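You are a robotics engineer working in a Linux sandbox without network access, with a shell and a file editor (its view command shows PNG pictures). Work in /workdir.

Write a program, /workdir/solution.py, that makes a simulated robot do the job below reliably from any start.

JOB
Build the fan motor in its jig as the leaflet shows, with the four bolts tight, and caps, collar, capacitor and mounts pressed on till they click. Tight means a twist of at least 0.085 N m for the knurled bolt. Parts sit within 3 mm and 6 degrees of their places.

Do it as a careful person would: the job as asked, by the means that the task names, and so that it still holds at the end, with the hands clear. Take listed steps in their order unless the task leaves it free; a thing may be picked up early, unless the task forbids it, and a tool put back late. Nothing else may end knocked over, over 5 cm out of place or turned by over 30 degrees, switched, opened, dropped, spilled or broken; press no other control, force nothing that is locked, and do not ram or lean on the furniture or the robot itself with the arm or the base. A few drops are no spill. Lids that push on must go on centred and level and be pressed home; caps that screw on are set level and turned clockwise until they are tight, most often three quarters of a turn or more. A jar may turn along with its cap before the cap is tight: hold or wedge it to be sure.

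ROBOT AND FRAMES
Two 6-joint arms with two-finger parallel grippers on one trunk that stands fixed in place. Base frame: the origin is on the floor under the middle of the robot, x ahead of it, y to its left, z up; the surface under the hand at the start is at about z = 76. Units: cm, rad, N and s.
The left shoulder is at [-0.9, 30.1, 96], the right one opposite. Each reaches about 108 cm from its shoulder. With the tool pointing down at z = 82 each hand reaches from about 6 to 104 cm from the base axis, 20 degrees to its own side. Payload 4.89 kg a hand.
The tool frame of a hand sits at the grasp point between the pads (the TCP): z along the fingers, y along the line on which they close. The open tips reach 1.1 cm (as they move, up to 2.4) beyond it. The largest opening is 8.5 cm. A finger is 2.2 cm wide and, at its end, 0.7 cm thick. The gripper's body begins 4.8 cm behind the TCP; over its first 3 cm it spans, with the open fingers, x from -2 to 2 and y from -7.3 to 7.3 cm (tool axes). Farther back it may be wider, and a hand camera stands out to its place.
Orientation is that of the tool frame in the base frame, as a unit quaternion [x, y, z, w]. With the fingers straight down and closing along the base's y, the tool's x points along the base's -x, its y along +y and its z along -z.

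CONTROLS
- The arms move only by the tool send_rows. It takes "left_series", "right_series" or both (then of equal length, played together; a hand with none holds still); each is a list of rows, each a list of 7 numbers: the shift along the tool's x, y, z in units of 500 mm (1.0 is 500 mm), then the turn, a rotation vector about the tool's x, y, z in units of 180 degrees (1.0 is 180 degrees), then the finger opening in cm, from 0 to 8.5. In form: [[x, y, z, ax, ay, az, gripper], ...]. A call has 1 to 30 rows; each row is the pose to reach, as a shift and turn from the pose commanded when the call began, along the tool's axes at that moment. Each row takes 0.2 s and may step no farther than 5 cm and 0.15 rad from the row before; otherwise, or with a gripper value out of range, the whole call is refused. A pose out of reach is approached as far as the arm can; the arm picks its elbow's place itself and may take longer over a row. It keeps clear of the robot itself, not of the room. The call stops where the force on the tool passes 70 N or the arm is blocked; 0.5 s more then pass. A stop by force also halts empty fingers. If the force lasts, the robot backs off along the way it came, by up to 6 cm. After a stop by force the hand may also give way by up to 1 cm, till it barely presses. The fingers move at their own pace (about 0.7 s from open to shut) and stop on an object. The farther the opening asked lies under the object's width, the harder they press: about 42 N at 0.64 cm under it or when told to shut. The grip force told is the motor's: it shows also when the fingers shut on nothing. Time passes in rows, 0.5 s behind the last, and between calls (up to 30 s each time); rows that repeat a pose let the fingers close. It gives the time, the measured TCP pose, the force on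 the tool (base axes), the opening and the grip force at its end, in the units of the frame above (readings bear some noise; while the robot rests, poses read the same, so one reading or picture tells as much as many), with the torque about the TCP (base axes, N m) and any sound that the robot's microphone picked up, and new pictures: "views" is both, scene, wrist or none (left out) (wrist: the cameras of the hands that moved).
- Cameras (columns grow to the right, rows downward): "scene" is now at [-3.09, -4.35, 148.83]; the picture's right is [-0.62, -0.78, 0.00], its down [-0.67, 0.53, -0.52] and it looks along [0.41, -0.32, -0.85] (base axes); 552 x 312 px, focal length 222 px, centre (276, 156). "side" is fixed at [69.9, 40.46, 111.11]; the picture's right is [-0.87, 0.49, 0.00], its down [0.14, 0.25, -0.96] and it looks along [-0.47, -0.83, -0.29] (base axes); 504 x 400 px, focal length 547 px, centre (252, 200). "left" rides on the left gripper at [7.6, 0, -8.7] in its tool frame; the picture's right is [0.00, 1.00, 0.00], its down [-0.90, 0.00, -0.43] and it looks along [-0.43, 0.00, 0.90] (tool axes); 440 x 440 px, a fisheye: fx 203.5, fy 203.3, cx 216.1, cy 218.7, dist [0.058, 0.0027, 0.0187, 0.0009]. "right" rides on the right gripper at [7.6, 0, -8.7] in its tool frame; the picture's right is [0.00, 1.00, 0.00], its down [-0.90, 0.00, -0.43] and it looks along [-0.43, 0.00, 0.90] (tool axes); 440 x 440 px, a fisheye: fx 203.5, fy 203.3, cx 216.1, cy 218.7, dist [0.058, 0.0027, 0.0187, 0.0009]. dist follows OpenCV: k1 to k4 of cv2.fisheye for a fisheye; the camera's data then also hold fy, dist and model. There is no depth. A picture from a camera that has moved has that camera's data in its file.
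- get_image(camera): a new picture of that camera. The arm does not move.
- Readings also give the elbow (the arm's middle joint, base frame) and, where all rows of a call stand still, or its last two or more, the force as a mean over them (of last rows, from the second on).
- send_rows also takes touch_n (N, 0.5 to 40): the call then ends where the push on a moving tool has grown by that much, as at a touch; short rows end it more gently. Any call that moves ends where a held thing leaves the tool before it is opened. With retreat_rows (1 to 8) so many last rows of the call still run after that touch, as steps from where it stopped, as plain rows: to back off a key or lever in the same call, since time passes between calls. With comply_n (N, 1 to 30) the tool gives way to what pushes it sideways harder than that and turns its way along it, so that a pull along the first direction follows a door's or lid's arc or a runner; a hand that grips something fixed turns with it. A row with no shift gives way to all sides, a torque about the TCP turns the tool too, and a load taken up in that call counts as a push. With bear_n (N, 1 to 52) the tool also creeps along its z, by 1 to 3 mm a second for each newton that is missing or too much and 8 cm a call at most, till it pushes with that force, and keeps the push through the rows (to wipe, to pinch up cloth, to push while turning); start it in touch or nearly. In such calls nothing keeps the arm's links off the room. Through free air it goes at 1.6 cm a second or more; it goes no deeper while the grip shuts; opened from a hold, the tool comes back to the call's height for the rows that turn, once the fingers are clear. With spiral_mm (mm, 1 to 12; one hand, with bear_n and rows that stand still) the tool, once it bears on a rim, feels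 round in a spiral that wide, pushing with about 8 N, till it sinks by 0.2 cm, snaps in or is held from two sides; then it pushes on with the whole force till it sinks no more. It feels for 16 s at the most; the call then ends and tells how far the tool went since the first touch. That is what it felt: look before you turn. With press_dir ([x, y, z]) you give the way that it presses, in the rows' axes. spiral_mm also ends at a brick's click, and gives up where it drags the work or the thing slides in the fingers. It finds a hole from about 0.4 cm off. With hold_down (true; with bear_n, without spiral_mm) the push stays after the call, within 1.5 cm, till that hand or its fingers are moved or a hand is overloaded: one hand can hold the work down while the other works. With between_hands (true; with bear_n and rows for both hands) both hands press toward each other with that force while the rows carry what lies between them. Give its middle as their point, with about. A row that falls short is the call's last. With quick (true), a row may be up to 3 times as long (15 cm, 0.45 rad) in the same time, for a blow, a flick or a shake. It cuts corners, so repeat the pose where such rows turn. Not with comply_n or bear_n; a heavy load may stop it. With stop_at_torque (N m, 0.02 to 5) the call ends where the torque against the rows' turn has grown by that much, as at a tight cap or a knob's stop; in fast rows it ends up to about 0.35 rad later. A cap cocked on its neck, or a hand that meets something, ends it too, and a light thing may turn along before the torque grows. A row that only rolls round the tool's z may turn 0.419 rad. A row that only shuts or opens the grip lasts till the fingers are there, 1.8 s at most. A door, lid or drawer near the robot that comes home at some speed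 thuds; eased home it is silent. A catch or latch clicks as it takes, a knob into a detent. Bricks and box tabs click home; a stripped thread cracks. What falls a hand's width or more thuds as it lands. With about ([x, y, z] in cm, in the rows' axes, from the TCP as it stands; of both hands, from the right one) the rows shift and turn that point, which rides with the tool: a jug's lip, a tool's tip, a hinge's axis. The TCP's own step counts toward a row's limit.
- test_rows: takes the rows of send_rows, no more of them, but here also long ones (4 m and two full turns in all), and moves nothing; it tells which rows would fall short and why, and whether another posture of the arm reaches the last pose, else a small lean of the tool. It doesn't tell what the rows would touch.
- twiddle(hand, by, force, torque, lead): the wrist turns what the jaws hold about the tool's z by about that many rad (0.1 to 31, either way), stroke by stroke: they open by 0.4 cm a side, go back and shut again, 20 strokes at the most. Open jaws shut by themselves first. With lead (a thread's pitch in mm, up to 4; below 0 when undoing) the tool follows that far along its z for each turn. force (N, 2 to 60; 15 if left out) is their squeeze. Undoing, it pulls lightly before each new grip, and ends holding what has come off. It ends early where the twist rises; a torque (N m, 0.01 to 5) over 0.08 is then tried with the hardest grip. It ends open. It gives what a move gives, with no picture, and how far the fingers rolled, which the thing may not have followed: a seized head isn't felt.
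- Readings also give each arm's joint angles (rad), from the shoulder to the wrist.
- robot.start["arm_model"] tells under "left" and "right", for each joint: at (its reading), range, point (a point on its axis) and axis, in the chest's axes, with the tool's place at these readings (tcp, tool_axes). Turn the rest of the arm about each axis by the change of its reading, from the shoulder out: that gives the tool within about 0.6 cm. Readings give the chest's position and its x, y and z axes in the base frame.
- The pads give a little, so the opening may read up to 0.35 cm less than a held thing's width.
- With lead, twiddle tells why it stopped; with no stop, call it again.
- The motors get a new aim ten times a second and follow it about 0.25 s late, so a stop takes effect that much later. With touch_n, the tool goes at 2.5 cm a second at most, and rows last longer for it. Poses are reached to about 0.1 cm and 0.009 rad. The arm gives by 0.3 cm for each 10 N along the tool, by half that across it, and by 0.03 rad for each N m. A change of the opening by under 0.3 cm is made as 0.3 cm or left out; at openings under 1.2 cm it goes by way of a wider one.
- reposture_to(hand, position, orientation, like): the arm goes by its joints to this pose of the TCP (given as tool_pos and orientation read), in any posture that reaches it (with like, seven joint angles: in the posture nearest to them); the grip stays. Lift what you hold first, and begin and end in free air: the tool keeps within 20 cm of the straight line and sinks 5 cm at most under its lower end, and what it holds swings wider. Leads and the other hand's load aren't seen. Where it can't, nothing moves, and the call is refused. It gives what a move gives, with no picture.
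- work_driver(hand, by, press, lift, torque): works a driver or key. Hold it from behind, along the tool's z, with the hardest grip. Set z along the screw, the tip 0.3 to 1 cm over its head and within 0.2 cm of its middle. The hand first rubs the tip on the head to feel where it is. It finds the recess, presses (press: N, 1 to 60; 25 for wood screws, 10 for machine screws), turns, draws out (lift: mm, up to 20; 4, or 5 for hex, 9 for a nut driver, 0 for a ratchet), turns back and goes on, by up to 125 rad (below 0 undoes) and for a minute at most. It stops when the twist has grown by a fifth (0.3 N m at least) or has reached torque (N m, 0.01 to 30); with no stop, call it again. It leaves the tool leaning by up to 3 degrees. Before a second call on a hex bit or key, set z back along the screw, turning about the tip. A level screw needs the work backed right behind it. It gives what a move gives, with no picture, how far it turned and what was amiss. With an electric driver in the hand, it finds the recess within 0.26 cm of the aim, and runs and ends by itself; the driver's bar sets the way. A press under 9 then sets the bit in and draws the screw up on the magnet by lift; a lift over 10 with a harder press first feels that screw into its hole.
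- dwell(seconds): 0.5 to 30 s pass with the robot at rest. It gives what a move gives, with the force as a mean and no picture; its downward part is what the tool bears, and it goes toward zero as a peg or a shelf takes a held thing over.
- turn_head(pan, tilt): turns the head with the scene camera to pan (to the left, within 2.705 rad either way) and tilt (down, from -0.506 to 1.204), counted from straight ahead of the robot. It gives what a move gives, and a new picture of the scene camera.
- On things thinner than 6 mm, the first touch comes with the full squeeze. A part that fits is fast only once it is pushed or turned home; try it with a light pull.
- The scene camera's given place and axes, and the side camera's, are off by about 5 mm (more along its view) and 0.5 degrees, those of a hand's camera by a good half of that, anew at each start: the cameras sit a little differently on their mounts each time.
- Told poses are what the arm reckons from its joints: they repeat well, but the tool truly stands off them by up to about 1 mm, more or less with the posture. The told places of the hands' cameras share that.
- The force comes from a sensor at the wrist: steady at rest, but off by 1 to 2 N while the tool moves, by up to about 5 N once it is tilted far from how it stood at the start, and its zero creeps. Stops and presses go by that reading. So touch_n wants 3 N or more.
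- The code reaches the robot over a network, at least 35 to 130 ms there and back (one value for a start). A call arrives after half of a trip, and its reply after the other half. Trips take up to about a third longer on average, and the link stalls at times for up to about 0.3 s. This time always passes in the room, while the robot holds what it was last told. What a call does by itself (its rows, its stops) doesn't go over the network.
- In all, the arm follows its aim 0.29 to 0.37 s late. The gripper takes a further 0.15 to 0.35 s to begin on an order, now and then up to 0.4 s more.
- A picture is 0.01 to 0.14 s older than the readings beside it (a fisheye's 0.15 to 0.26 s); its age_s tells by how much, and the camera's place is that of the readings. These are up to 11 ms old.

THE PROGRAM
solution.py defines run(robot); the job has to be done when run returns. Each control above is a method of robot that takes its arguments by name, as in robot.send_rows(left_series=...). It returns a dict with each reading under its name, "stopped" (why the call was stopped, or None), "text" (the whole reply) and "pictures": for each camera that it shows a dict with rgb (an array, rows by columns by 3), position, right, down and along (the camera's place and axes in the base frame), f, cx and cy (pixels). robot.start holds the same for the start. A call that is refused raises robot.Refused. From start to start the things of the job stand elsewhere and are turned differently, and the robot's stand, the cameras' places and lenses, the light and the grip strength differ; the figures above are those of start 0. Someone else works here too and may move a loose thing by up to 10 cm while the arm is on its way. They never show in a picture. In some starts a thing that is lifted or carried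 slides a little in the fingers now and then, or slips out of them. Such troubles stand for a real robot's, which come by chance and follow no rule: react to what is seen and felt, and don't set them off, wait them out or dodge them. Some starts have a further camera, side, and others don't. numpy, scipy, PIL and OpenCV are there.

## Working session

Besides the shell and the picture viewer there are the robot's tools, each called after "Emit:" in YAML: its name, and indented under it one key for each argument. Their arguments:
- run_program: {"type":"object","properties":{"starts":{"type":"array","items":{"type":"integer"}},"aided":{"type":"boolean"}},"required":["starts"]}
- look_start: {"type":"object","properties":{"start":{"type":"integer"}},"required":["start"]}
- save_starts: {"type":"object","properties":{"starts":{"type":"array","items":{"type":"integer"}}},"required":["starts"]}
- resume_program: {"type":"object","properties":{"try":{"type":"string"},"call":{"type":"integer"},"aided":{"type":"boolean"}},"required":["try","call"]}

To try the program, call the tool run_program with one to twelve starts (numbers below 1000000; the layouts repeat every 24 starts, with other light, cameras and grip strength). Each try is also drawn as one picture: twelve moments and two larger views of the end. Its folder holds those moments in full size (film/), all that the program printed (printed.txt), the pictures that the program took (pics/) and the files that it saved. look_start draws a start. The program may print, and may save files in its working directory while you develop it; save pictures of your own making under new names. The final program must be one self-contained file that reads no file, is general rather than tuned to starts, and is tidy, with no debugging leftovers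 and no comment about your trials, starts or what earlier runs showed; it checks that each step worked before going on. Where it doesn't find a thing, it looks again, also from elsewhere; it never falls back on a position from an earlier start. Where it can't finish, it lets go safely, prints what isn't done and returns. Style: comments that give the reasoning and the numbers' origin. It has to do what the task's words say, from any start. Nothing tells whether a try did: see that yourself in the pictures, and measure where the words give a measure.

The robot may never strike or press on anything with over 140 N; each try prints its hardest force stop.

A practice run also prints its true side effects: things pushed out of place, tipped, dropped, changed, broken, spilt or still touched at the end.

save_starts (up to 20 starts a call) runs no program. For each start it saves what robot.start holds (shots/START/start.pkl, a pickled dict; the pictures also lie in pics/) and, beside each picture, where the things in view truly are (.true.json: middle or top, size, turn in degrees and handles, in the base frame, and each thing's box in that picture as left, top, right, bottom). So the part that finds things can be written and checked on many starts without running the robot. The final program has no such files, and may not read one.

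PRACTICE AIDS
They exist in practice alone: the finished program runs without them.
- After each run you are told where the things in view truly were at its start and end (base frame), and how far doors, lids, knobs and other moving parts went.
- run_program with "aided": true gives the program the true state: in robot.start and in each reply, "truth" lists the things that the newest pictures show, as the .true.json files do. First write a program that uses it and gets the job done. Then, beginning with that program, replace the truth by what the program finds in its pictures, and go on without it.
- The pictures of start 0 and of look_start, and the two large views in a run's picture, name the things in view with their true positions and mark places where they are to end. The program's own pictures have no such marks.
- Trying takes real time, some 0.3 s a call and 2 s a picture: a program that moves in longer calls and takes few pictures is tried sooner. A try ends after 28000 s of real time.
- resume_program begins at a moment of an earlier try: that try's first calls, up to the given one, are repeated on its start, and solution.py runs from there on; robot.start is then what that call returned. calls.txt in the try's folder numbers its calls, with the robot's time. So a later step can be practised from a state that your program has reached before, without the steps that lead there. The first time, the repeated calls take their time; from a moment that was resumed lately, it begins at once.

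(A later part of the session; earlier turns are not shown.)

Emit:
run_program:
  starts: [312,313,314,315,316,317,318,319,320,321,322,323]

```text
start 312: the program ran to its end; ended at 1407 s after 627 calls; force stops 0; side effects: none; picture: runs/044_start312/film.png
truly, at the start (base frame, cm): sleeve bearing middle [24.9, -24.0, 76.7], turned 131.0 degrees; felt ring middle [36.0, -25.5, 78.3], turned -90.0 degrees; stator middle [48.5, -4.5, 77.7], turned 5.0 degrees; rotor middle [49.0, -22.9, 83.5], turned -90.0 degrees; nylon spacer middle [36.6, -15.3, 77.7], turned -151.0 degrees; fibre washer middle [32.5, -32.5, 78.1], turned -90.0 degrees; front bracket middle [51.1, -49.8, 78.7], turned -158.0 degrees; sleeve bearing middle [27.1, -11.9, 77.9], turned -159.0 degrees; felt ring middle [36.0, -19.5, 78.3], turned -90.0 degrees; black bearing cap middle [37.3, -31.0, 77.7], turned -162.0 degrees; knurled bolt middle [36.2, -63.5, 80.3], turned -90.0 degrees; knurled bolt middle [40.7, -63.5, 80.3], turned -90.0 degrees; knurled bolt middle [45.2, -63.5, 80.3], turned -90.0 degrees; knurled bolt middle [49.7, -63.5, 80.3], turned -90.0 degrees; brass bearing cap middle [27.4, -50.5, 77.7], turned -109.0 degrees; shaft collar middle [43.2, -25.0, 77.6], turned -137.0 degrees
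truly, at the end (base frame, cm): sleeve bearing middle [44.5, -38.0, 79.9], turned 88.0 degrees; felt ring middle [44.5, -38.0, 80.1], turned -137.0 degrees; stator middle [44.4, -38.0, 82.4], turned 0.0 degrees; rotor middle [44.5, -38.0, 83.9], turned -91.0 degrees; nylon spacer middle [44.5, -38.0, 84.2], turned 117.0 degrees; fibre washer middle [44.5, -38.0, 84.8], turned -93.0 degrees; front bracket middle [44.5, -38.0, 84.4], turned -90.0 degrees; sleeve bearing middle [44.5, -38.0, 86.1], turned 95.0 degrees; felt ring middle [44.5, -38.0, 86.3], turned -91.0 degrees; black bearing cap middle [44.5, -38.0, 80.3], turned 168.0 degrees; knurled bolt middle [46.9, -40.4, 83.8], turned -123.0 degrees; knurled bolt middle [46.9, -35.5, 83.8], turned -129.0 degrees; knurled bolt middle [42.0, -40.4, 83.8], turned -103.0 degrees; knurled bolt middle [42.0, -35.5, 83.8], turned -173.0 degrees; brass bearing cap middle [44.5, -38.0, 86.5], turned -168.0 degrees; shaft collar middle [44.5, -38.0, 87.5], turned -152.0 degrees
The fan motor is built.

start 313: the program ran to its end; ended at 1459 s after 653 calls; force stops 0; side effects: none; picture: runs/044_start313/film.png
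truly, at the start (base frame, cm): sleeve bearing middle [57.3, 4.9, 77.9], turned 46.0 degrees; felt ring middle [50.6, 7.4, 78.3], turned -45.0 degrees; stator middle [41.8, 30.3, 77.7], turned 85.0 degrees; rotor middle [53.0, 29.7, 83.5], turned -75.0 degrees; nylon spacer middle [42.1, 10.7, 77.7], turned 140.0 degrees; fibre washer middle [53.0, 0.0, 78.1], turned -45.0 degrees; front bracket middle [85.5, -1.8, 78.1], turned -99.0 degrees; sleeve bearing middle [45.0, -0.6, 77.9], turned 78.0 degrees; felt ring middle [46.3, 11.7, 78.3], turned -45.0 degrees; black bearing cap middle [56.4, -9.5, 77.7], turned 131.0 degrees; knurled bolt middle [77.6, -19.3, 80.3], turned -45.0 degrees; knurled bolt middle [80.8, -16.1, 80.3], turned -45.0 degrees; knurled bolt middle [84.0, -12.9, 80.3], turned -45.0 degrees; knurled bolt middle [87.2, -9.7, 80.3], turned -45.0 degrees; brass bearing cap middle [61.1, -17.9, 77.5], turned -52.0 degrees; shaft collar middle [76.0, -9.0, 77.6], turned -177.0 degrees
truly, at the end (base frame, cm): sleeve bearing middle [65.4, 4.6, 79.9], turned 61.0 degrees; felt ring middle [65.4, 4.5, 80.1], turned -75.0 degrees; stator middle [65.4, 4.5, 82.4], turned 45.0 degrees; rotor middle [65.4, 4.6, 83.9], turned -73.0 degrees; nylon spacer middle [65.4, 4.5, 84.2], turned 168.0 degrees; fibre washer middle [65.5, 4.5, 84.8], turned -32.0 degrees; front bracket middle [65.4, 4.5, 84.4], turned -45.0 degrees; sleeve bearing middle [65.4, 4.6, 86.1], turned 47.0 degrees; felt ring middle [65.4, 4.5, 86.3], turned -15.0 degrees; black bearing cap middle [65.4, 4.6, 80.3], turned 101.0 degrees; knurled bolt middle [68.9, 4.6, 83.8], turned -107.0 degrees; knurled bolt middle [65.4, 8.0, 83.8], turned 6.0 degrees; knurled bolt middle [65.4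, 1.1, 83.8], turned -92.0 degrees; knurled bolt middle [61.9, 4.6, 83.8], turned -127.0 degrees; brass bearing cap middle [65.4, 4.5, 86.5], turned -21.0 degrees; shaft collar middle [65.4, 4.6, 87.5], turned -146.0 degrees
Trying again: the rubber mount has been moved.
Trying again: stopped in row 2 (left hand): the held thing left the tool; the commanded pose is now the measured one.
The fan motor is built.

start 314: the program ran to its end; ended at 1809 s after 753 calls; force stops 0; side effects: none; picture: runs/044_start314/film.png
truly, at the start (base frame, cm): sleeve bearing middle [81.4, 0.4, 77.9], turned 129.0 degrees; felt ring middle [61.2, 11.0, 78.3], turned -45.0 degrees; stator middle [68.9, 21.8, 78.9], turned 126.0 degrees; rotor middle [67.9, 30.8, 82.3], turned -133.0 degrees; nylon spacer middle [49.9, 14.0, 77.7], turned -76.0 degrees; fibre washer middle [63.6, 3.5, 78.1], turned -45.0 degrees; front bracket middle [94.9, 0.8, 78.4], turned 25.0 degrees; sleeve bearing middle [63.6, 15.8, 77.9], turned 19.0 degrees; felt ring middle [56.9, 15.2, 78.3], turned -45.0 degrees; black bearing cap middle [69.6, -1.0, 77.7], turned 85.0 degrees; knurled bolt middle [88.2, -15.7, 80.3], turned -45.0 degrees; knurled bolt middle [91.4, -12.6, 80.3], turned -45.0 degrees; knurled bolt middle [94.6, -9.4, 80.3], turned -45.0 degrees; knurled bolt middle [97.8, -6.2, 80.3], turned -45.0 degrees; brass bearing cap middle [68.2, 11.4, 77.7], turned 17.0 degrees; shaft collar middle [77.9, -19.1, 77.6], turned 22.0 degrees
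truly, at the end (base frame, cm): sleeve bearing middle [76.0, 8.1, 86.1], turned 162.0 degrees; felt ring middle [76.0, 8.1, 80.1], turned -162.0 degrees; stator middle [76.0, 8.1, 82.4], turned 135.0 degrees; rotor middle [76.0, 8.1, 83.9], turned -178.0 degrees; nylon spacer middle [76.0, 8.1, 84.2], turned -107.0 degrees; fibre washer middle [76.0, 8.1, 84.8], turned -45.0 degrees; front bracket middle [76.0, 8.1, 84.4], turned 135.0 degrees; sleeve bearing middle [76.0, 8.1, 79.9], turned 64.0 degrees; felt ring middle [76.0, 8.1, 86.3], turned -29.0 degrees; black bearing cap middle [76.0, 8.1, 80.3], turned 55.0 degrees; knurled bolt middle [79.5, 8.1, 83.8], turned -38.0 degrees; knurled bolt middle [76.0, 11.6, 83.8], turned -154.0 degrees; knurled bolt middle [76.0, 4.7, 83.8], turned 28.0 degrees; knurled bolt middle [72.5, 8.1, 83.8], turned -74.0 degrees; brass bearing cap middle [76.0, 8.1, 86.5], turned 78.0 degrees; shaft collar middle [76.0, 8.1, 87.5], turned 80.0 degrees
Trying again: the sleeve bearing is no longer where it was seen.
Trying again: stopped in row 4 (left hand): the held thing left the tool; the commanded pose is now the measured one.
Trying again: stopped in row 5 (right hand): the held thing left the tool; the commanded pose is now the measured one.
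Trying again: stopped in row 2 (left hand): the held thing left the tool; the commanded pose is now the measured one.
The fan motor is built.

start 315: the program ran to its end; ended at 1434 s after 636 calls; force stops 0; side effects: none; picture: runs/044_start315/film.png
truly, at the start (base frame, cm): sleeve bearing middle [58.1, 11.3, 77.9], turned 148.0 degrees; felt ring middle [50.6, 14.5, 78.3], turned -45.0 degrees; stator middle [59.4, 23.2, 78.9], turned 55.0 degrees; rotor middle [50.9, 34.5, 83.5], turned 70.0 degrees; nylon spacer middle [56.6, -1.7, 77.7], turned -92.0 degrees; fibre washer middle [53.0, 7.1, 78.1], turned -45.0 degrees; front bracket middle [77.7, 6.0, 78.7], turned 23.0 degrees; sleeve bearing middle [45.5, 26.3, 77.9], turned 108.0 degrees; felt ring middle [46.3, 18.8, 78.3], turned -45.0 degrees; black bearing cap middle [34.9, 24.3, 77.1], turned 130.0 degrees; knurled bolt middle [77.6, -12.2, 80.3], turned -45.0 degrees; knurled bolt middle [80.8, -9.0, 80.3], turned -45.0 degrees; knurled bolt middle [84.0, -5.8, 80.3], turned -45.0 degrees; knurled bolt middle [87.2, -2.6, 80.3], turned -45.0 degrees; brass bearing cap middle [46.7, 7.9, 77.7], turned 160.0 degrees; shaft collar middle [71.5, -19.3, 77.6], turned -88.0 degrees
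truly, at the end (base frame, cm): sleeve bearing middle [65.4, 11.7, 79.9], turned 59.0 degrees; felt ring middle [65.4, 11.7, 80.1], turned -76.0 degrees; stator middle [65.4, 11.7, 82.4], turned 45.0 degrees; rotor middle [65.5, 11.7, 83.9], turned 58.0 degrees; nylon spacer middle [65.5, 11.7, 84.2], turned -88.0 degrees; fibre washer middle [65.5, 11.7, 84.8], turned -43.0 degrees; front bracket middle [65.4, 11.7, 84.4], turned -46.0 degrees; sleeve bearing middle [65.4, 11.7, 86.1], turned 51.0 degrees; felt ring middle [65.5, 11.7, 86.3], turned -91.0 degrees; black bearing cap middle [65.4, 11.7, 80.3], turned -85.0 degrees; knurled bolt middle [68.8, 11.7, 83.8], turned 37.0 degrees; knurled bolt middle [65.4, 15.1, 83.8], turned 2.0 degrees; knurled bolt middle [65.4, 8.2, 83.8], turned -76.0 degrees; knurled bolt middle [61.9, 11.7, 83.8], turned 9.0 degrees; brass bearing cap middle [65.4, 11.7, 86.5], turned 115.0 degrees; shaft collar middle [65.5, 11.7, 87.5], turned -13.0 degrees
The fan motor is built.

start 316: the program ran to its end; ended at 1344 s after 573 calls; force stops 0; side effects: none; picture: runs/044_start316/film.png
truly, at the start (base frame, cm): sleeve bearing middle [64.8, 1.3, 77.9], turned 86.0 degrees; felt ring middle [57.6, 21.6, 78.3], turned -45.0 degrees; stator middle [65.5, 38.4, 78.9], turned -37.0 degrees; rotor middle [51.8, 42.0, 82.3], turned -57.0 degrees; nylon spacer middle [40.0, 23.9, 76.5], turned -45.0 degrees; fibre washer middle [60.1, 14.2, 78.1], turned -45.0 degrees; front bracket middle [88.6, 10.6, 78.7], turned -73.0 degrees; sleeve bearing middle [60.7, 29.5, 77.9], turned 42.0 degrees; felt ring middle [53.4, 25.8, 78.3], turned -45.0 degrees; black bearing cap middle [55.8, 31.3, 77.7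], turned 125.0 degrees; knurled bolt middle [84.7, -5.1, 80.3], turned -45.0 degrees; knurled bolt middle [87.9, -1.9, 80.3], turned -45.0 degrees; knurled bolt middle [91.0, 1.3, 80.3], turned -45.0 degrees; knurled bolt middle [94.2, 4.5, 80.3], turned -45.0 degrees; brass bearing cap middle [65.5, 11.8, 77.7], turned 101.0 degrees; shaft collar middle [64.4, 25.4, 77.6], turned 94.0 degrees
truly, at the end (base frame, cm): sleeve bearing middle [72.5, 18.7, 86.1], turned 86.0 degrees; felt ring middle [72.5, 18.7, 80.1], turned -59.0 degrees; stator middle [72.5, 18.8, 82.4], turned -45.0 degrees; rotor middle [72.5, 18.7, 83.9], turned -58.0 degrees; nylon spacer middle [72.5, 18.7, 84.2], turned -45.0 degrees; fibre washer middle [72.5, 18.8, 84.8], turned -30.0 degrees; front bracket middle [72.4, 18.8, 84.4], turned -135.0 degrees; sleeve bearing middle [72.5, 18.7, 79.9], turned 41.0 degrees; felt ring middle [72.5, 18.7, 86.3], turned -73.0 degrees; black bearing cap middle [72.5, 18.8, 80.3], turned 140.0 degrees; knurled bolt middle [75.9, 18.7, 83.8], turned -165.0 degrees; knurled bolt middle [72.5, 22.2, 83.8], turned 47.0 degrees; knurled bolt middle [72.4, 15.3, 83.8], turned -90.0 degrees; knurled bolt middle [69.0, 18.8, 83.8], turned -80.0 degrees; brass bearing cap middle [72.4, 18.8, 86.5], turned 146.0 degrees; shaft collar middle [72.5, 18.7, 87.5], turned 93.0 degrees
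Trying again: the rubber mount is no longer where it was seen.
The fan motor is built.

start 317: the program ran to its end; ended at 1745 s after 704 calls; force stops 0; side effects: none; picture: runs/044_start317/film.png
truly, at the start (base frame, cm): sleeve bearing middle [65.1, 8.1, 77.9], turned 77.0 degrees; felt ring middle [57.6, 14.5, 78.3], turned -45.0 degrees; stator middle [67.4, 24.1, 78.9], turned 150.0 degrees; rotor middle [62.0, 34.3, 83.5], turned 179.0 degrees; nylon spacer middle [54.1, 10.3, 77.7], turned 154.0 degrees; fibre washer middle [60.1, 7.1, 78.1], turned -45.0 degrees; front bracket middle [87.8, 6.7, 78.7], turned -67.0 degrees; sleeve bearing middle [47.0, 9.7, 76.7], turned 83.0 degrees; felt ring middle [53.4, 18.7, 78.3], turned -45.0 degrees; black bearing cap middle [44.9, 19.4, 77.7], turned -45.0 degrees; knurled bolt middle [84.7, -12.2, 80.3], turned -45.0 degrees; knurled bolt middle [87.9, -9.0, 80.3], turned -45.0 degrees; knurled bolt middle [91.0, -5.8, 80.3], turned -45.0 degrees; knurled bolt middle [94.2, -2.7, 80.3], turned -45.0 degrees; brass bearing cap middle [74.6, -2.9, 77.7], turned 104.0 degrees; shaft collar middle [60.0, -3.7, 77.1], turned 134.0 degrees
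truly, at the end (base frame, cm): sleeve bearing middle [72.5, 11.6, 79.9], turned 92.0 degrees; felt ring middle [72.5, 11.6, 80.1], turned -59.0 degrees; stator middle [72.5, 11.6, 82.4], turned 135.0 degrees; rotor middle [72.5, 11.6, 83.9], turned -165.0 degrees; nylon spacer middle [72.5, 11.6, 84.2], turned -175.0 degrees; front bracket middle [72.5, 11.6, 84.4], turned -45.0 degrees; sleeve bearing middle [72.5, 11.6, 86.1], turned 40.0 degrees; felt ring middle [72.5, 11.6, 86.3], turned -93.0 degrees; black bearing cap middle [72.5, 11.6, 80.3], turned -15.0 degrees; knurled bolt middle [76.0, 11.6, 83.8], turned -47.0 degrees; knurled bolt middle [72.5, 15.1, 83.8], turned -91.0 degrees; knurled bolt middle [72.5, 8.2, 83.8], turned 33.0 degrees; knurled bolt middle [69.0, 11.6, 83.8], turned -37.0 degrees; brass bearing cap middle [72.5, 11.6, 86.5], turned 149.0 degrees; shaft collar middle [72.5, 11.6, 87.5], turned 169.0 degrees; round capacitor middle [76.6, 15.7, 81.4], turned -131.0 degrees
Trying again: the sleeve bearing is loose or too high (1.08 cm).
Trying again: stopped in row 5 (left hand): the held thing left the tool; the commanded pose is now the measured one.
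The fan motor is built.

start 318: the program ran to its end; ended at 1465 s after 617 calls; force stops 0; side effects: none; picture: runs/044_start318/film.png
truly, at the start (base frame, cm): sleeve bearing middle [52.3, -8.0, 77.9], turned -7.0 degrees; felt ring middle [57.6, 0.4, 78.3], turned -45.0 degrees; stator middle [67.3, 8.3, 78.9], turned 131.0 degrees; rotor middle [58.7, 18.7, 83.5], turned 73.0 degrees; nylon spacer middle [44.0, -1.8, 76.7], turned 134.0 degrees; fibre washer middle [60.1, -7.1, 78.1], turned -45.0 degrees; front bracket middle [85.1, -6.4, 78.7], turned -116.0 degrees; sleeve bearing middle [75.0, -13.5, 77.9], turned 172.0 degrees; felt ring middle [53.4, 4.6, 78.3], turned -45.0 degrees; black bearing cap middle [41.3, 8.1, 77.5], turned -103.0 degrees; knurled bolt middle [84.7, -26.3, 80.3], turned -45.0 degrees; knurled bolt middle [87.9, -23.2, 80.3], turned -45.0 degrees; knurled bolt middle [91.0, -20.0, 80.3], turned -45.0 degrees; knurled bolt middle [94.2, -16.8, 80.3], turned -45.0 degrees; brass bearing cap middle [79.2, -32.5, 77.7], turned 149.0 degrees; shaft collar middle [60.8, -18.6, 77.1], turned -45.0 degrees
truly, at the end (base frame, cm): sleeve bearing middle [72.5, -2.4, 86.1], turned -37.0 degrees; felt ring middle [72.4, -2.5, 80.1], turned -73.0 degrees; stator middle [72.5, -2.5, 82.4], turned 135.0 degrees; rotor middle [72.4, -2.4, 83.9], turned 74.0 degrees; nylon spacer middle [72.4, -2.4, 84.2], turned -113.0 degrees; fibre washer middle [72.4, -2.4, 84.8], turned -60.0 degrees; front bracket middle [72.5, -2.5, 84.4], turned -45.0 degrees; sleeve bearing middle [72.4, -2.4, 79.9], turned -173.0 degrees; felt ring middle [72.5, -2.5, 86.3], turned -20.0 degrees; black bearing cap middle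 [72.5, -2.5, 80.3], turned -178.0 degrees; knurled bolt middle [75.9, -2.5, 83.8], turned -90.0 degrees; knurled bolt middle [72.5, 1.0, 83.8], turned -6.0 degrees; knurled bolt middle [72.5, -5.9, 83.8], turned -85.0 degrees; knurled bolt middle [69.0, -2.4, 83.8], turned 101.0 degrees; brass bearing cap middle [72.5, -2.5, 86.5], turned -136.0 degrees; shaft collar middle [72.4, -2.4, 87.5], turned -80.0 degrees
The fan motor is built.

start 319: the program ran to its end; ended at 1406 s after 618 calls; force stops 0; side effects: none; picture: runs/044_start319/film.png
truly, at the start (base frame, cm): sleeve bearing middle [53.4, 2.9, 77.9], turned 81.0 degrees; felt ring middle [54.1, -3.2, 78.3], turned -45.0 degrees; stator middle [60.1, 5.7, 78.9], turned -45.0 degrees; rotor middle [56.2, 14.1, 83.5], turned 32.0 degrees; nylon spacer middle [62.0, -18.1, 77.7], turned 26.0 degrees; fibre washer middle [56.6, -10.6, 78.1], turned -45.0 degrees; front bracket middle [84.3, -13.5, 78.7], turned -25.0 degrees; sleeve bearing middle [43.6, 0.7, 77.9], turned 130.0 degrees; felt ring middle [49.9, 1.1, 78.3], turned -45.0 degrees; black bearing cap middle [52.0, -8.0, 77.7], turned 55.0 degrees; knurled bolt middle [81.2, -29.8, 80.3], turned -45.0 degrees; knurled bolt middle [84.3, -26.7, 80.3], turned -45.0 degrees; knurled bolt middle [87.5, -23.5, 80.3], turned -45.0 degrees; knurled bolt middle [90.7, -20.3, 80.3], turned -45.0 degrees; brass bearing cap middle [67.4, -17.3, 77.7], turned -42.0 degrees; shaft collar middle [61.0, -10.1, 77.6], turned 120.0 degrees
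truly, at the end (base frame, cm): sleeve bearing middle [69.0, -6.0, 79.9], turned 51.0 degrees; felt ring middle [69.0, -6.0, 80.1], turned -76.0 degrees; stator middle [69.0, -6.0, 82.4], turned -45.0 degrees; rotor middle [69.0, -6.0, 83.9], turned 17.0 degrees; nylon spacer middle [69.0, -6.0, 84.2], turned 41.0 degrees; fibre washer middle [69.0, -6.0, 84.8], turned -30.0 degrees; front bracket middle [68.9, -6.1, 84.4], turned -45.0 degrees; sleeve bearing middle [69.0, -6.0, 86.1], turned 70.0 degrees; felt ring middle [69.0, -6.0, 86.3], turned -91.0 degrees; black bearing cap middle [69.0, -6.0, 80.3], turned 85.0 degrees; knurled bolt middle [72.4, -6.0, 83.8], turned -84.0 degrees; knurled bolt middle [69.0, -2.5, 83.8], turned -19.0 degrees; knurled bolt middle [69.0, -9.4, 83.8], turned -54.0 degrees; knurled bolt middle [65.5, -6.0, 83.8], turned -120.0 degrees; brass bearing cap middle [68.9, -6.1, 86.5], turned -72.0 degrees; shaft collar middle [69.0, -6.0, 87.5], turned 150.0 degrees
Trying again: the sleeve bearing is loose or too high (3.24 cm).
The fan motor is built.

start 320: the program ran to its end; ended at 1542 s after 730 calls; force stops 0; side effects: none; picture: runs/044_start320/film.png
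truly, at the start (base frame, cm): sleeve bearing middle [79.7, -17.3, 77.9], turned -53.0 degrees; felt ring middle [64.7, 0.4, 78.3], turned -45.0 degrees; stator middle [72.8, 16.6, 78.9], turned -150.0 degrees; rotor middle [56.0, 23.2, 82.3], turned -54.0 degrees; nylon spacer middle [69.6, 2.8, 77.7], turned -137.0 degrees; fibre washer middle [67.2, -7.1, 78.1], turned -45.0 degrees; front bracket middle [96.7, -10.7, 78.7], turned -45.0 degrees; sleeve bearing middle [70.2, -14.2, 77.9], turned 4.0 degrees; felt ring middle [60.5, 4.6, 78.3], turned -45.0 degrees; black bearing cap middle [67.9, 10.3, 77.7], turned 22.0 degrees; knurled bolt middle [91.7, -26.3, 80.3], turned -45.0 degrees; knurled bolt middle [94.9, -23.2, 80.3], turned -45.0 degrees; knurled bolt middle [98.1, -20.0, 80.3], turned -45.0 degrees; knurled bolt middle [101.3, -16.8, 80.3], turned -45.0 degrees; brass bearing cap middle [84.8, -13.6, 77.7], turned -90.0 degrees; shaft collar middle [73.0, -19.7, 77.6], turned 97.0 degrees
truly, at the end (base frame, cm): sleeve bearing middle [79.6, -2.4, 79.9], turned -53.0 degrees; felt ring middle [79.6, -2.4, 80.1], turned 37.0 degrees; stator middle [79.6, -2.5, 82.4], turned -136.0 degrees; rotor middle [79.6, -2.4, 83.9], turned -56.0 degrees; nylon spacer middle [79.6, -2.4, 84.2], turned -139.0 degrees; fibre washer middle [79.6, -2.4, 84.8], turned -46.0 degrees; front bracket middle [79.6, -2.5, 84.4], turned -46.0 degrees; sleeve bearing middle [79.6, -2.5, 86.1], turned -11.0 degrees; felt ring middle [79.6, -2.4, 86.3], turned -75.0 degrees; black bearing cap middle [79.6, -2.4, 80.3], turned -24.0 degrees; knurled bolt middle [83.0, -2.5, 83.8], turned 2.0 degrees; knurled bolt middle [79.6, 1.0, 83.8], turned -79.0 degrees; knurled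 bolt middle [79.5, -5.9, 83.8], turned 21.0 degrees; knurled bolt middle [76.1, -2.4, 83.8], turned -53.0 degrees; brass bearing cap middle [79.6, -2.5, 86.5], turned -90.0 degrees; shaft collar middle [79.6, -2.4, 87.5], turned 97.0 degrees
Trying again: the fingers shut to 2.03 cm on the felt ring.
Trying again: stopped in row 4 (right hand): the held thing left the tool; the commanded pose is now the measured one.
The fan motor is built.

start 321: the program ran to its end; ended at 1477 s after 601 calls; force stops 0; side effects: none; picture: runs/044_start321/film.png
truly, at the start (base frame, cm): sleeve bearing middle [47.0, 9.7, 76.7], turned 135.0 degrees; felt ring middle [61.2, 11.0, 78.3], turned -45.0 degrees; stator middle [55.3, 34.6, 77.7], turned 167.0 degrees; rotor middle [66.8, 19.5, 83.5], turned 159.0 degrees; nylon spacer middle [64.5, -8.8, 76.7], turned -45.0 degrees; fibre washer middle [63.6, 3.5, 78.1], turned -45.0 degrees; front bracket middle [93.3, 1.3, 78.7], turned 92.0 degrees; sleeve bearing middle [66.8, 5.1, 77.9], turned -58.0 degrees; felt ring middle [56.9, 15.2, 78.3], turned -45.0 degrees; black bearing cap middle [68.7, 10.2, 77.7], turned -112.0 degrees; knurled bolt middle [88.2, -15.7, 80.3], turned -45.0 degrees; knurled bolt middle [91.4, -12.6, 80.3], turned -45.0 degrees; knurled bolt middle [94.6, -9.4, 80.3], turned -45.0 degrees; knurled bolt middle [97.8, -6.2, 80.3], turned -45.0 degrees; brass bearing cap middle [57.8, 5.8, 77.7], turned 15.0 degrees; shaft collar middle [74.4, -14.1, 77.6], turned 129.0 degrees
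truly, at the end (base frame, cm): sleeve bearing middle [76.0, 8.1, 86.1], turned -162.0 degrees; felt ring middle [76.0, 8.1, 80.1], turned -62.0 degrees; stator middle [76.0, 8.2, 82.4], turned 135.0 degrees; rotor middle [76.0, 8.1, 83.9], turned 113.0 degrees; nylon spacer middle [76.0, 8.1, 84.2], turned -73.0 degrees; fibre washer middle [76.0, 8.1, 84.8], turned -60.0 degrees; front bracket middle [76.0, 8.2, 84.4], turned 135.0 degrees; sleeve bearing middle [76.0, 8.1, 79.9], turned -43.0 degrees; felt ring middle [76.0, 8.2, 86.3], turned -81.0 degrees; black bearing cap middle [76.0, 8.1, 80.3], turned -53.0 degrees; knurled bolt middle [79.5, 8.1, 83.8], turned -37.0 degrees; knurled bolt middle [76.0, 11.6, 83.8], turned -93.0 degrees; knurled bolt middle [76.0, 4.7, 83.8], turned 24.0 degrees; knurled bolt middle [72.5, 8.2, 83.8], turned -77.0 degrees; brass bearing cap middle [76.0, 8.2, 86.5], turned 17.0 degrees; shaft collar middle [76.0, 8.1, 87.5], turned 129.0 degrees
The fan motor is built.

start 322: the program ran to its end; ended at 1599 s after 654 calls; force stops 0; side effects: none; picture: runs/044_start322/film.png
truly, at the start (base frame, cm): sleeve bearing middle [72.7, -0.7, 77.9], turned -83.0 degrees; felt ring middle [64.7, 14.5, 78.3], turned -45.0 degrees; stator middle [75.8, 26.9, 78.9], turned 135.0 degrees; rotor middle [63.9, 32.9, 83.5], turned -128.0 degrees; nylon spacer middle [45.5, 20.0, 76.5], turned 109.0 degrees; fibre washer middle [67.2, 7.1, 78.1], turned -45.0 degrees; front bracket middle [96.9, 2.5, 78.7], turned 92.0 degrees; sleeve bearing middle [76.4, -4.2, 77.9], turned 90.0 degrees; felt ring middle [60.5, 18.7, 78.3], turned -45.0 degrees; black bearing cap middle [70.3, 4.8, 77.7], turned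 135.0 degrees; knurled bolt middle [91.7, -12.2, 80.3], turned -45.0 degrees; knurled bolt middle [94.9, -9.0, 80.3], turned -45.0 degrees; knurled bolt middle [98.1, -5.8, 80.3], turned -45.0 degrees; knurled bolt middle [101.3, -2.7, 80.3], turned -45.0 degrees; brass bearing cap middle [77.4, 5.1, 77.7], turned 42.0 degrees; shaft collar middle [84.4, -15.6, 77.6], turned 84.0 degrees
truly, at the end (base frame, cm): stator middle [79.7, 11.7, 82.4], turned 135.0 degrees; rotor middle [79.7, 11.7, 83.9], turned 160.0 degrees; front bracket middle [79.7, 11.7, 84.4], turned -135.0 degrees; black bearing cap middle [79.7, 11.7, 80.3], turned 164.0 degrees; knurled bolt middle [83.1, 11.7, 83.8], turned -38.0 degrees; knurled bolt middle [79.7, 15.2, 83.8], turned 30.0 degrees; knurled bolt middle [79.7, 8.3, 83.8], turned 63.0 degrees; knurled bolt middle [76.2, 11.8, 83.8], turned -67.0 degrees; brass bearing cap middle [79.7, 11.7, 86.5], turned -138.0 degrees; shaft collar middle [79.7, 11.7, 87.5], turned 83.0 degrees; round capacitor middle [83.8, 15.8, 81.4], turned -147.0 degrees; rubber mount middle [83.5, 7.9, 79.9], turned -89.0 degrees; rubber mount middle [75.9, 15.6, 79.9], turned 160.0 degrees
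The board has shifted by 0.1 cm.
The fan motor is built.

start 323: the program ran to its end; ended at 1417 s after 635 calls; force stops 0; side effects: none; picture: runs/044_start323/film.png
truly, at the start (base frame, cm): sleeve bearing middle [59.3, 12.8, 77.9], turned 168.0 degrees; felt ring middle [64.7, 0.4, 78.3], turned -45.0 degrees; stator middle [62.2, 24.8, 78.3], turned -54.0 degrees; rotor middle [85.1, 7.0, 82.3], turned -39.0 degrees; nylon spacer middle [66.7, 9.4, 77.7], turned -80.0 degrees; fibre washer middle [67.2, -7.1, 78.1], turned -45.0 degrees; front bracket middle [95.2, -13.9, 78.7], turned -145.0 degrees; sleeve bearing middle [55.1, 15.5, 76.7], turned 151.0 degrees; felt ring middle [60.5, 4.6, 78.3], turned -45.0 degrees; black bearing cap middle [53.8, -1.2, 77.7], turned 81.0 degrees; knurled bolt middle [91.7, -26.3, 80.3], turned -45.0 degrees; knurled bolt middle [94.9, -23.2, 80.3], turned -45.0 degrees; knurled bolt middle [98.1, -20.0, 80.3], turned -45.0 degrees; knurled bolt middle [101.3, -16.8, 80.3], turned -45.0 degrees; brass bearing cap middle [68.7, -15.6, 77.7], turned 15.0 degrees; shaft collar middle [90.7, -19.7, 77.6], turned -135.0 degrees
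truly, at the end (base frame, cm): sleeve bearing middle [79.6, -2.4, 79.9], turned 137.0 degrees; felt ring middle [79.6, -2.4, 80.1], turned -71.0 degrees; stator middle [79.6, -2.4, 82.4], turned -136.0 degrees; rotor middle [79.6, -2.4, 83.9], turned 36.0 degrees; nylon spacer middle [79.6, -2.5, 84.2], turned -20.0 degrees; fibre washer middle [79.6, -2.4, 84.8], turned -61.0 degrees; front bracket middle [79.6, -2.4, 84.4], turned -45.0 degrees; sleeve bearing middle [79.6, -2.5, 86.1], turned 151.0 degrees; felt ring middle [79.6, -2.5, 86.3], turned -74.0 degrees; black bearing cap middle [79.6, -2.5, 80.3], turned 96.0 degrees; knurled bolt middle [83.0, -2.5, 83.8], turned -108.0 degrees; knurled bolt middle [79.6, 1.0, 83.8], turned -81.0 degrees; knurled bolt middle [79.5, -5.9, 83.8], turned 21.0 degrees; knurled bolt middle [76.1, -2.4, 83.8], turned -48.0 degrees; brass bearing cap middle [79.6, -2.4, 86.5], turned 30.0 degrees; shaft collar middle [79.6, -2.4, 87.5], turned -90.0 degrees
Trying again: stopped in row 3 (right hand): the held thing left the tool; the commanded pose is now the measured one.
Trying again: the fingers shut to 2.75 cm on the felt ring.
Trying again: the fingers shut to 2.85 cm on the felt ring.
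The fan motor is built.
```

```bash
cd /workdir && md5sum solution.py && wc -l solution.py && python3 -m py_compile solution.py && echo compiled && ls runs | tail -15 && grep -nE "open\(|pickle|np\.load|imread|imwrite|truth" solution.py | head
```

```text
94f37bb7f612557465acd015e471f015  solution.py
2096 solution.py
compiled
042_start260
042_start263
043_start243
044_start312
044_start313
044_start314
044_start315
044_start316
044_start317
044_start318
044_start319
044_start320
044_start321
044_start322
044_start323
```

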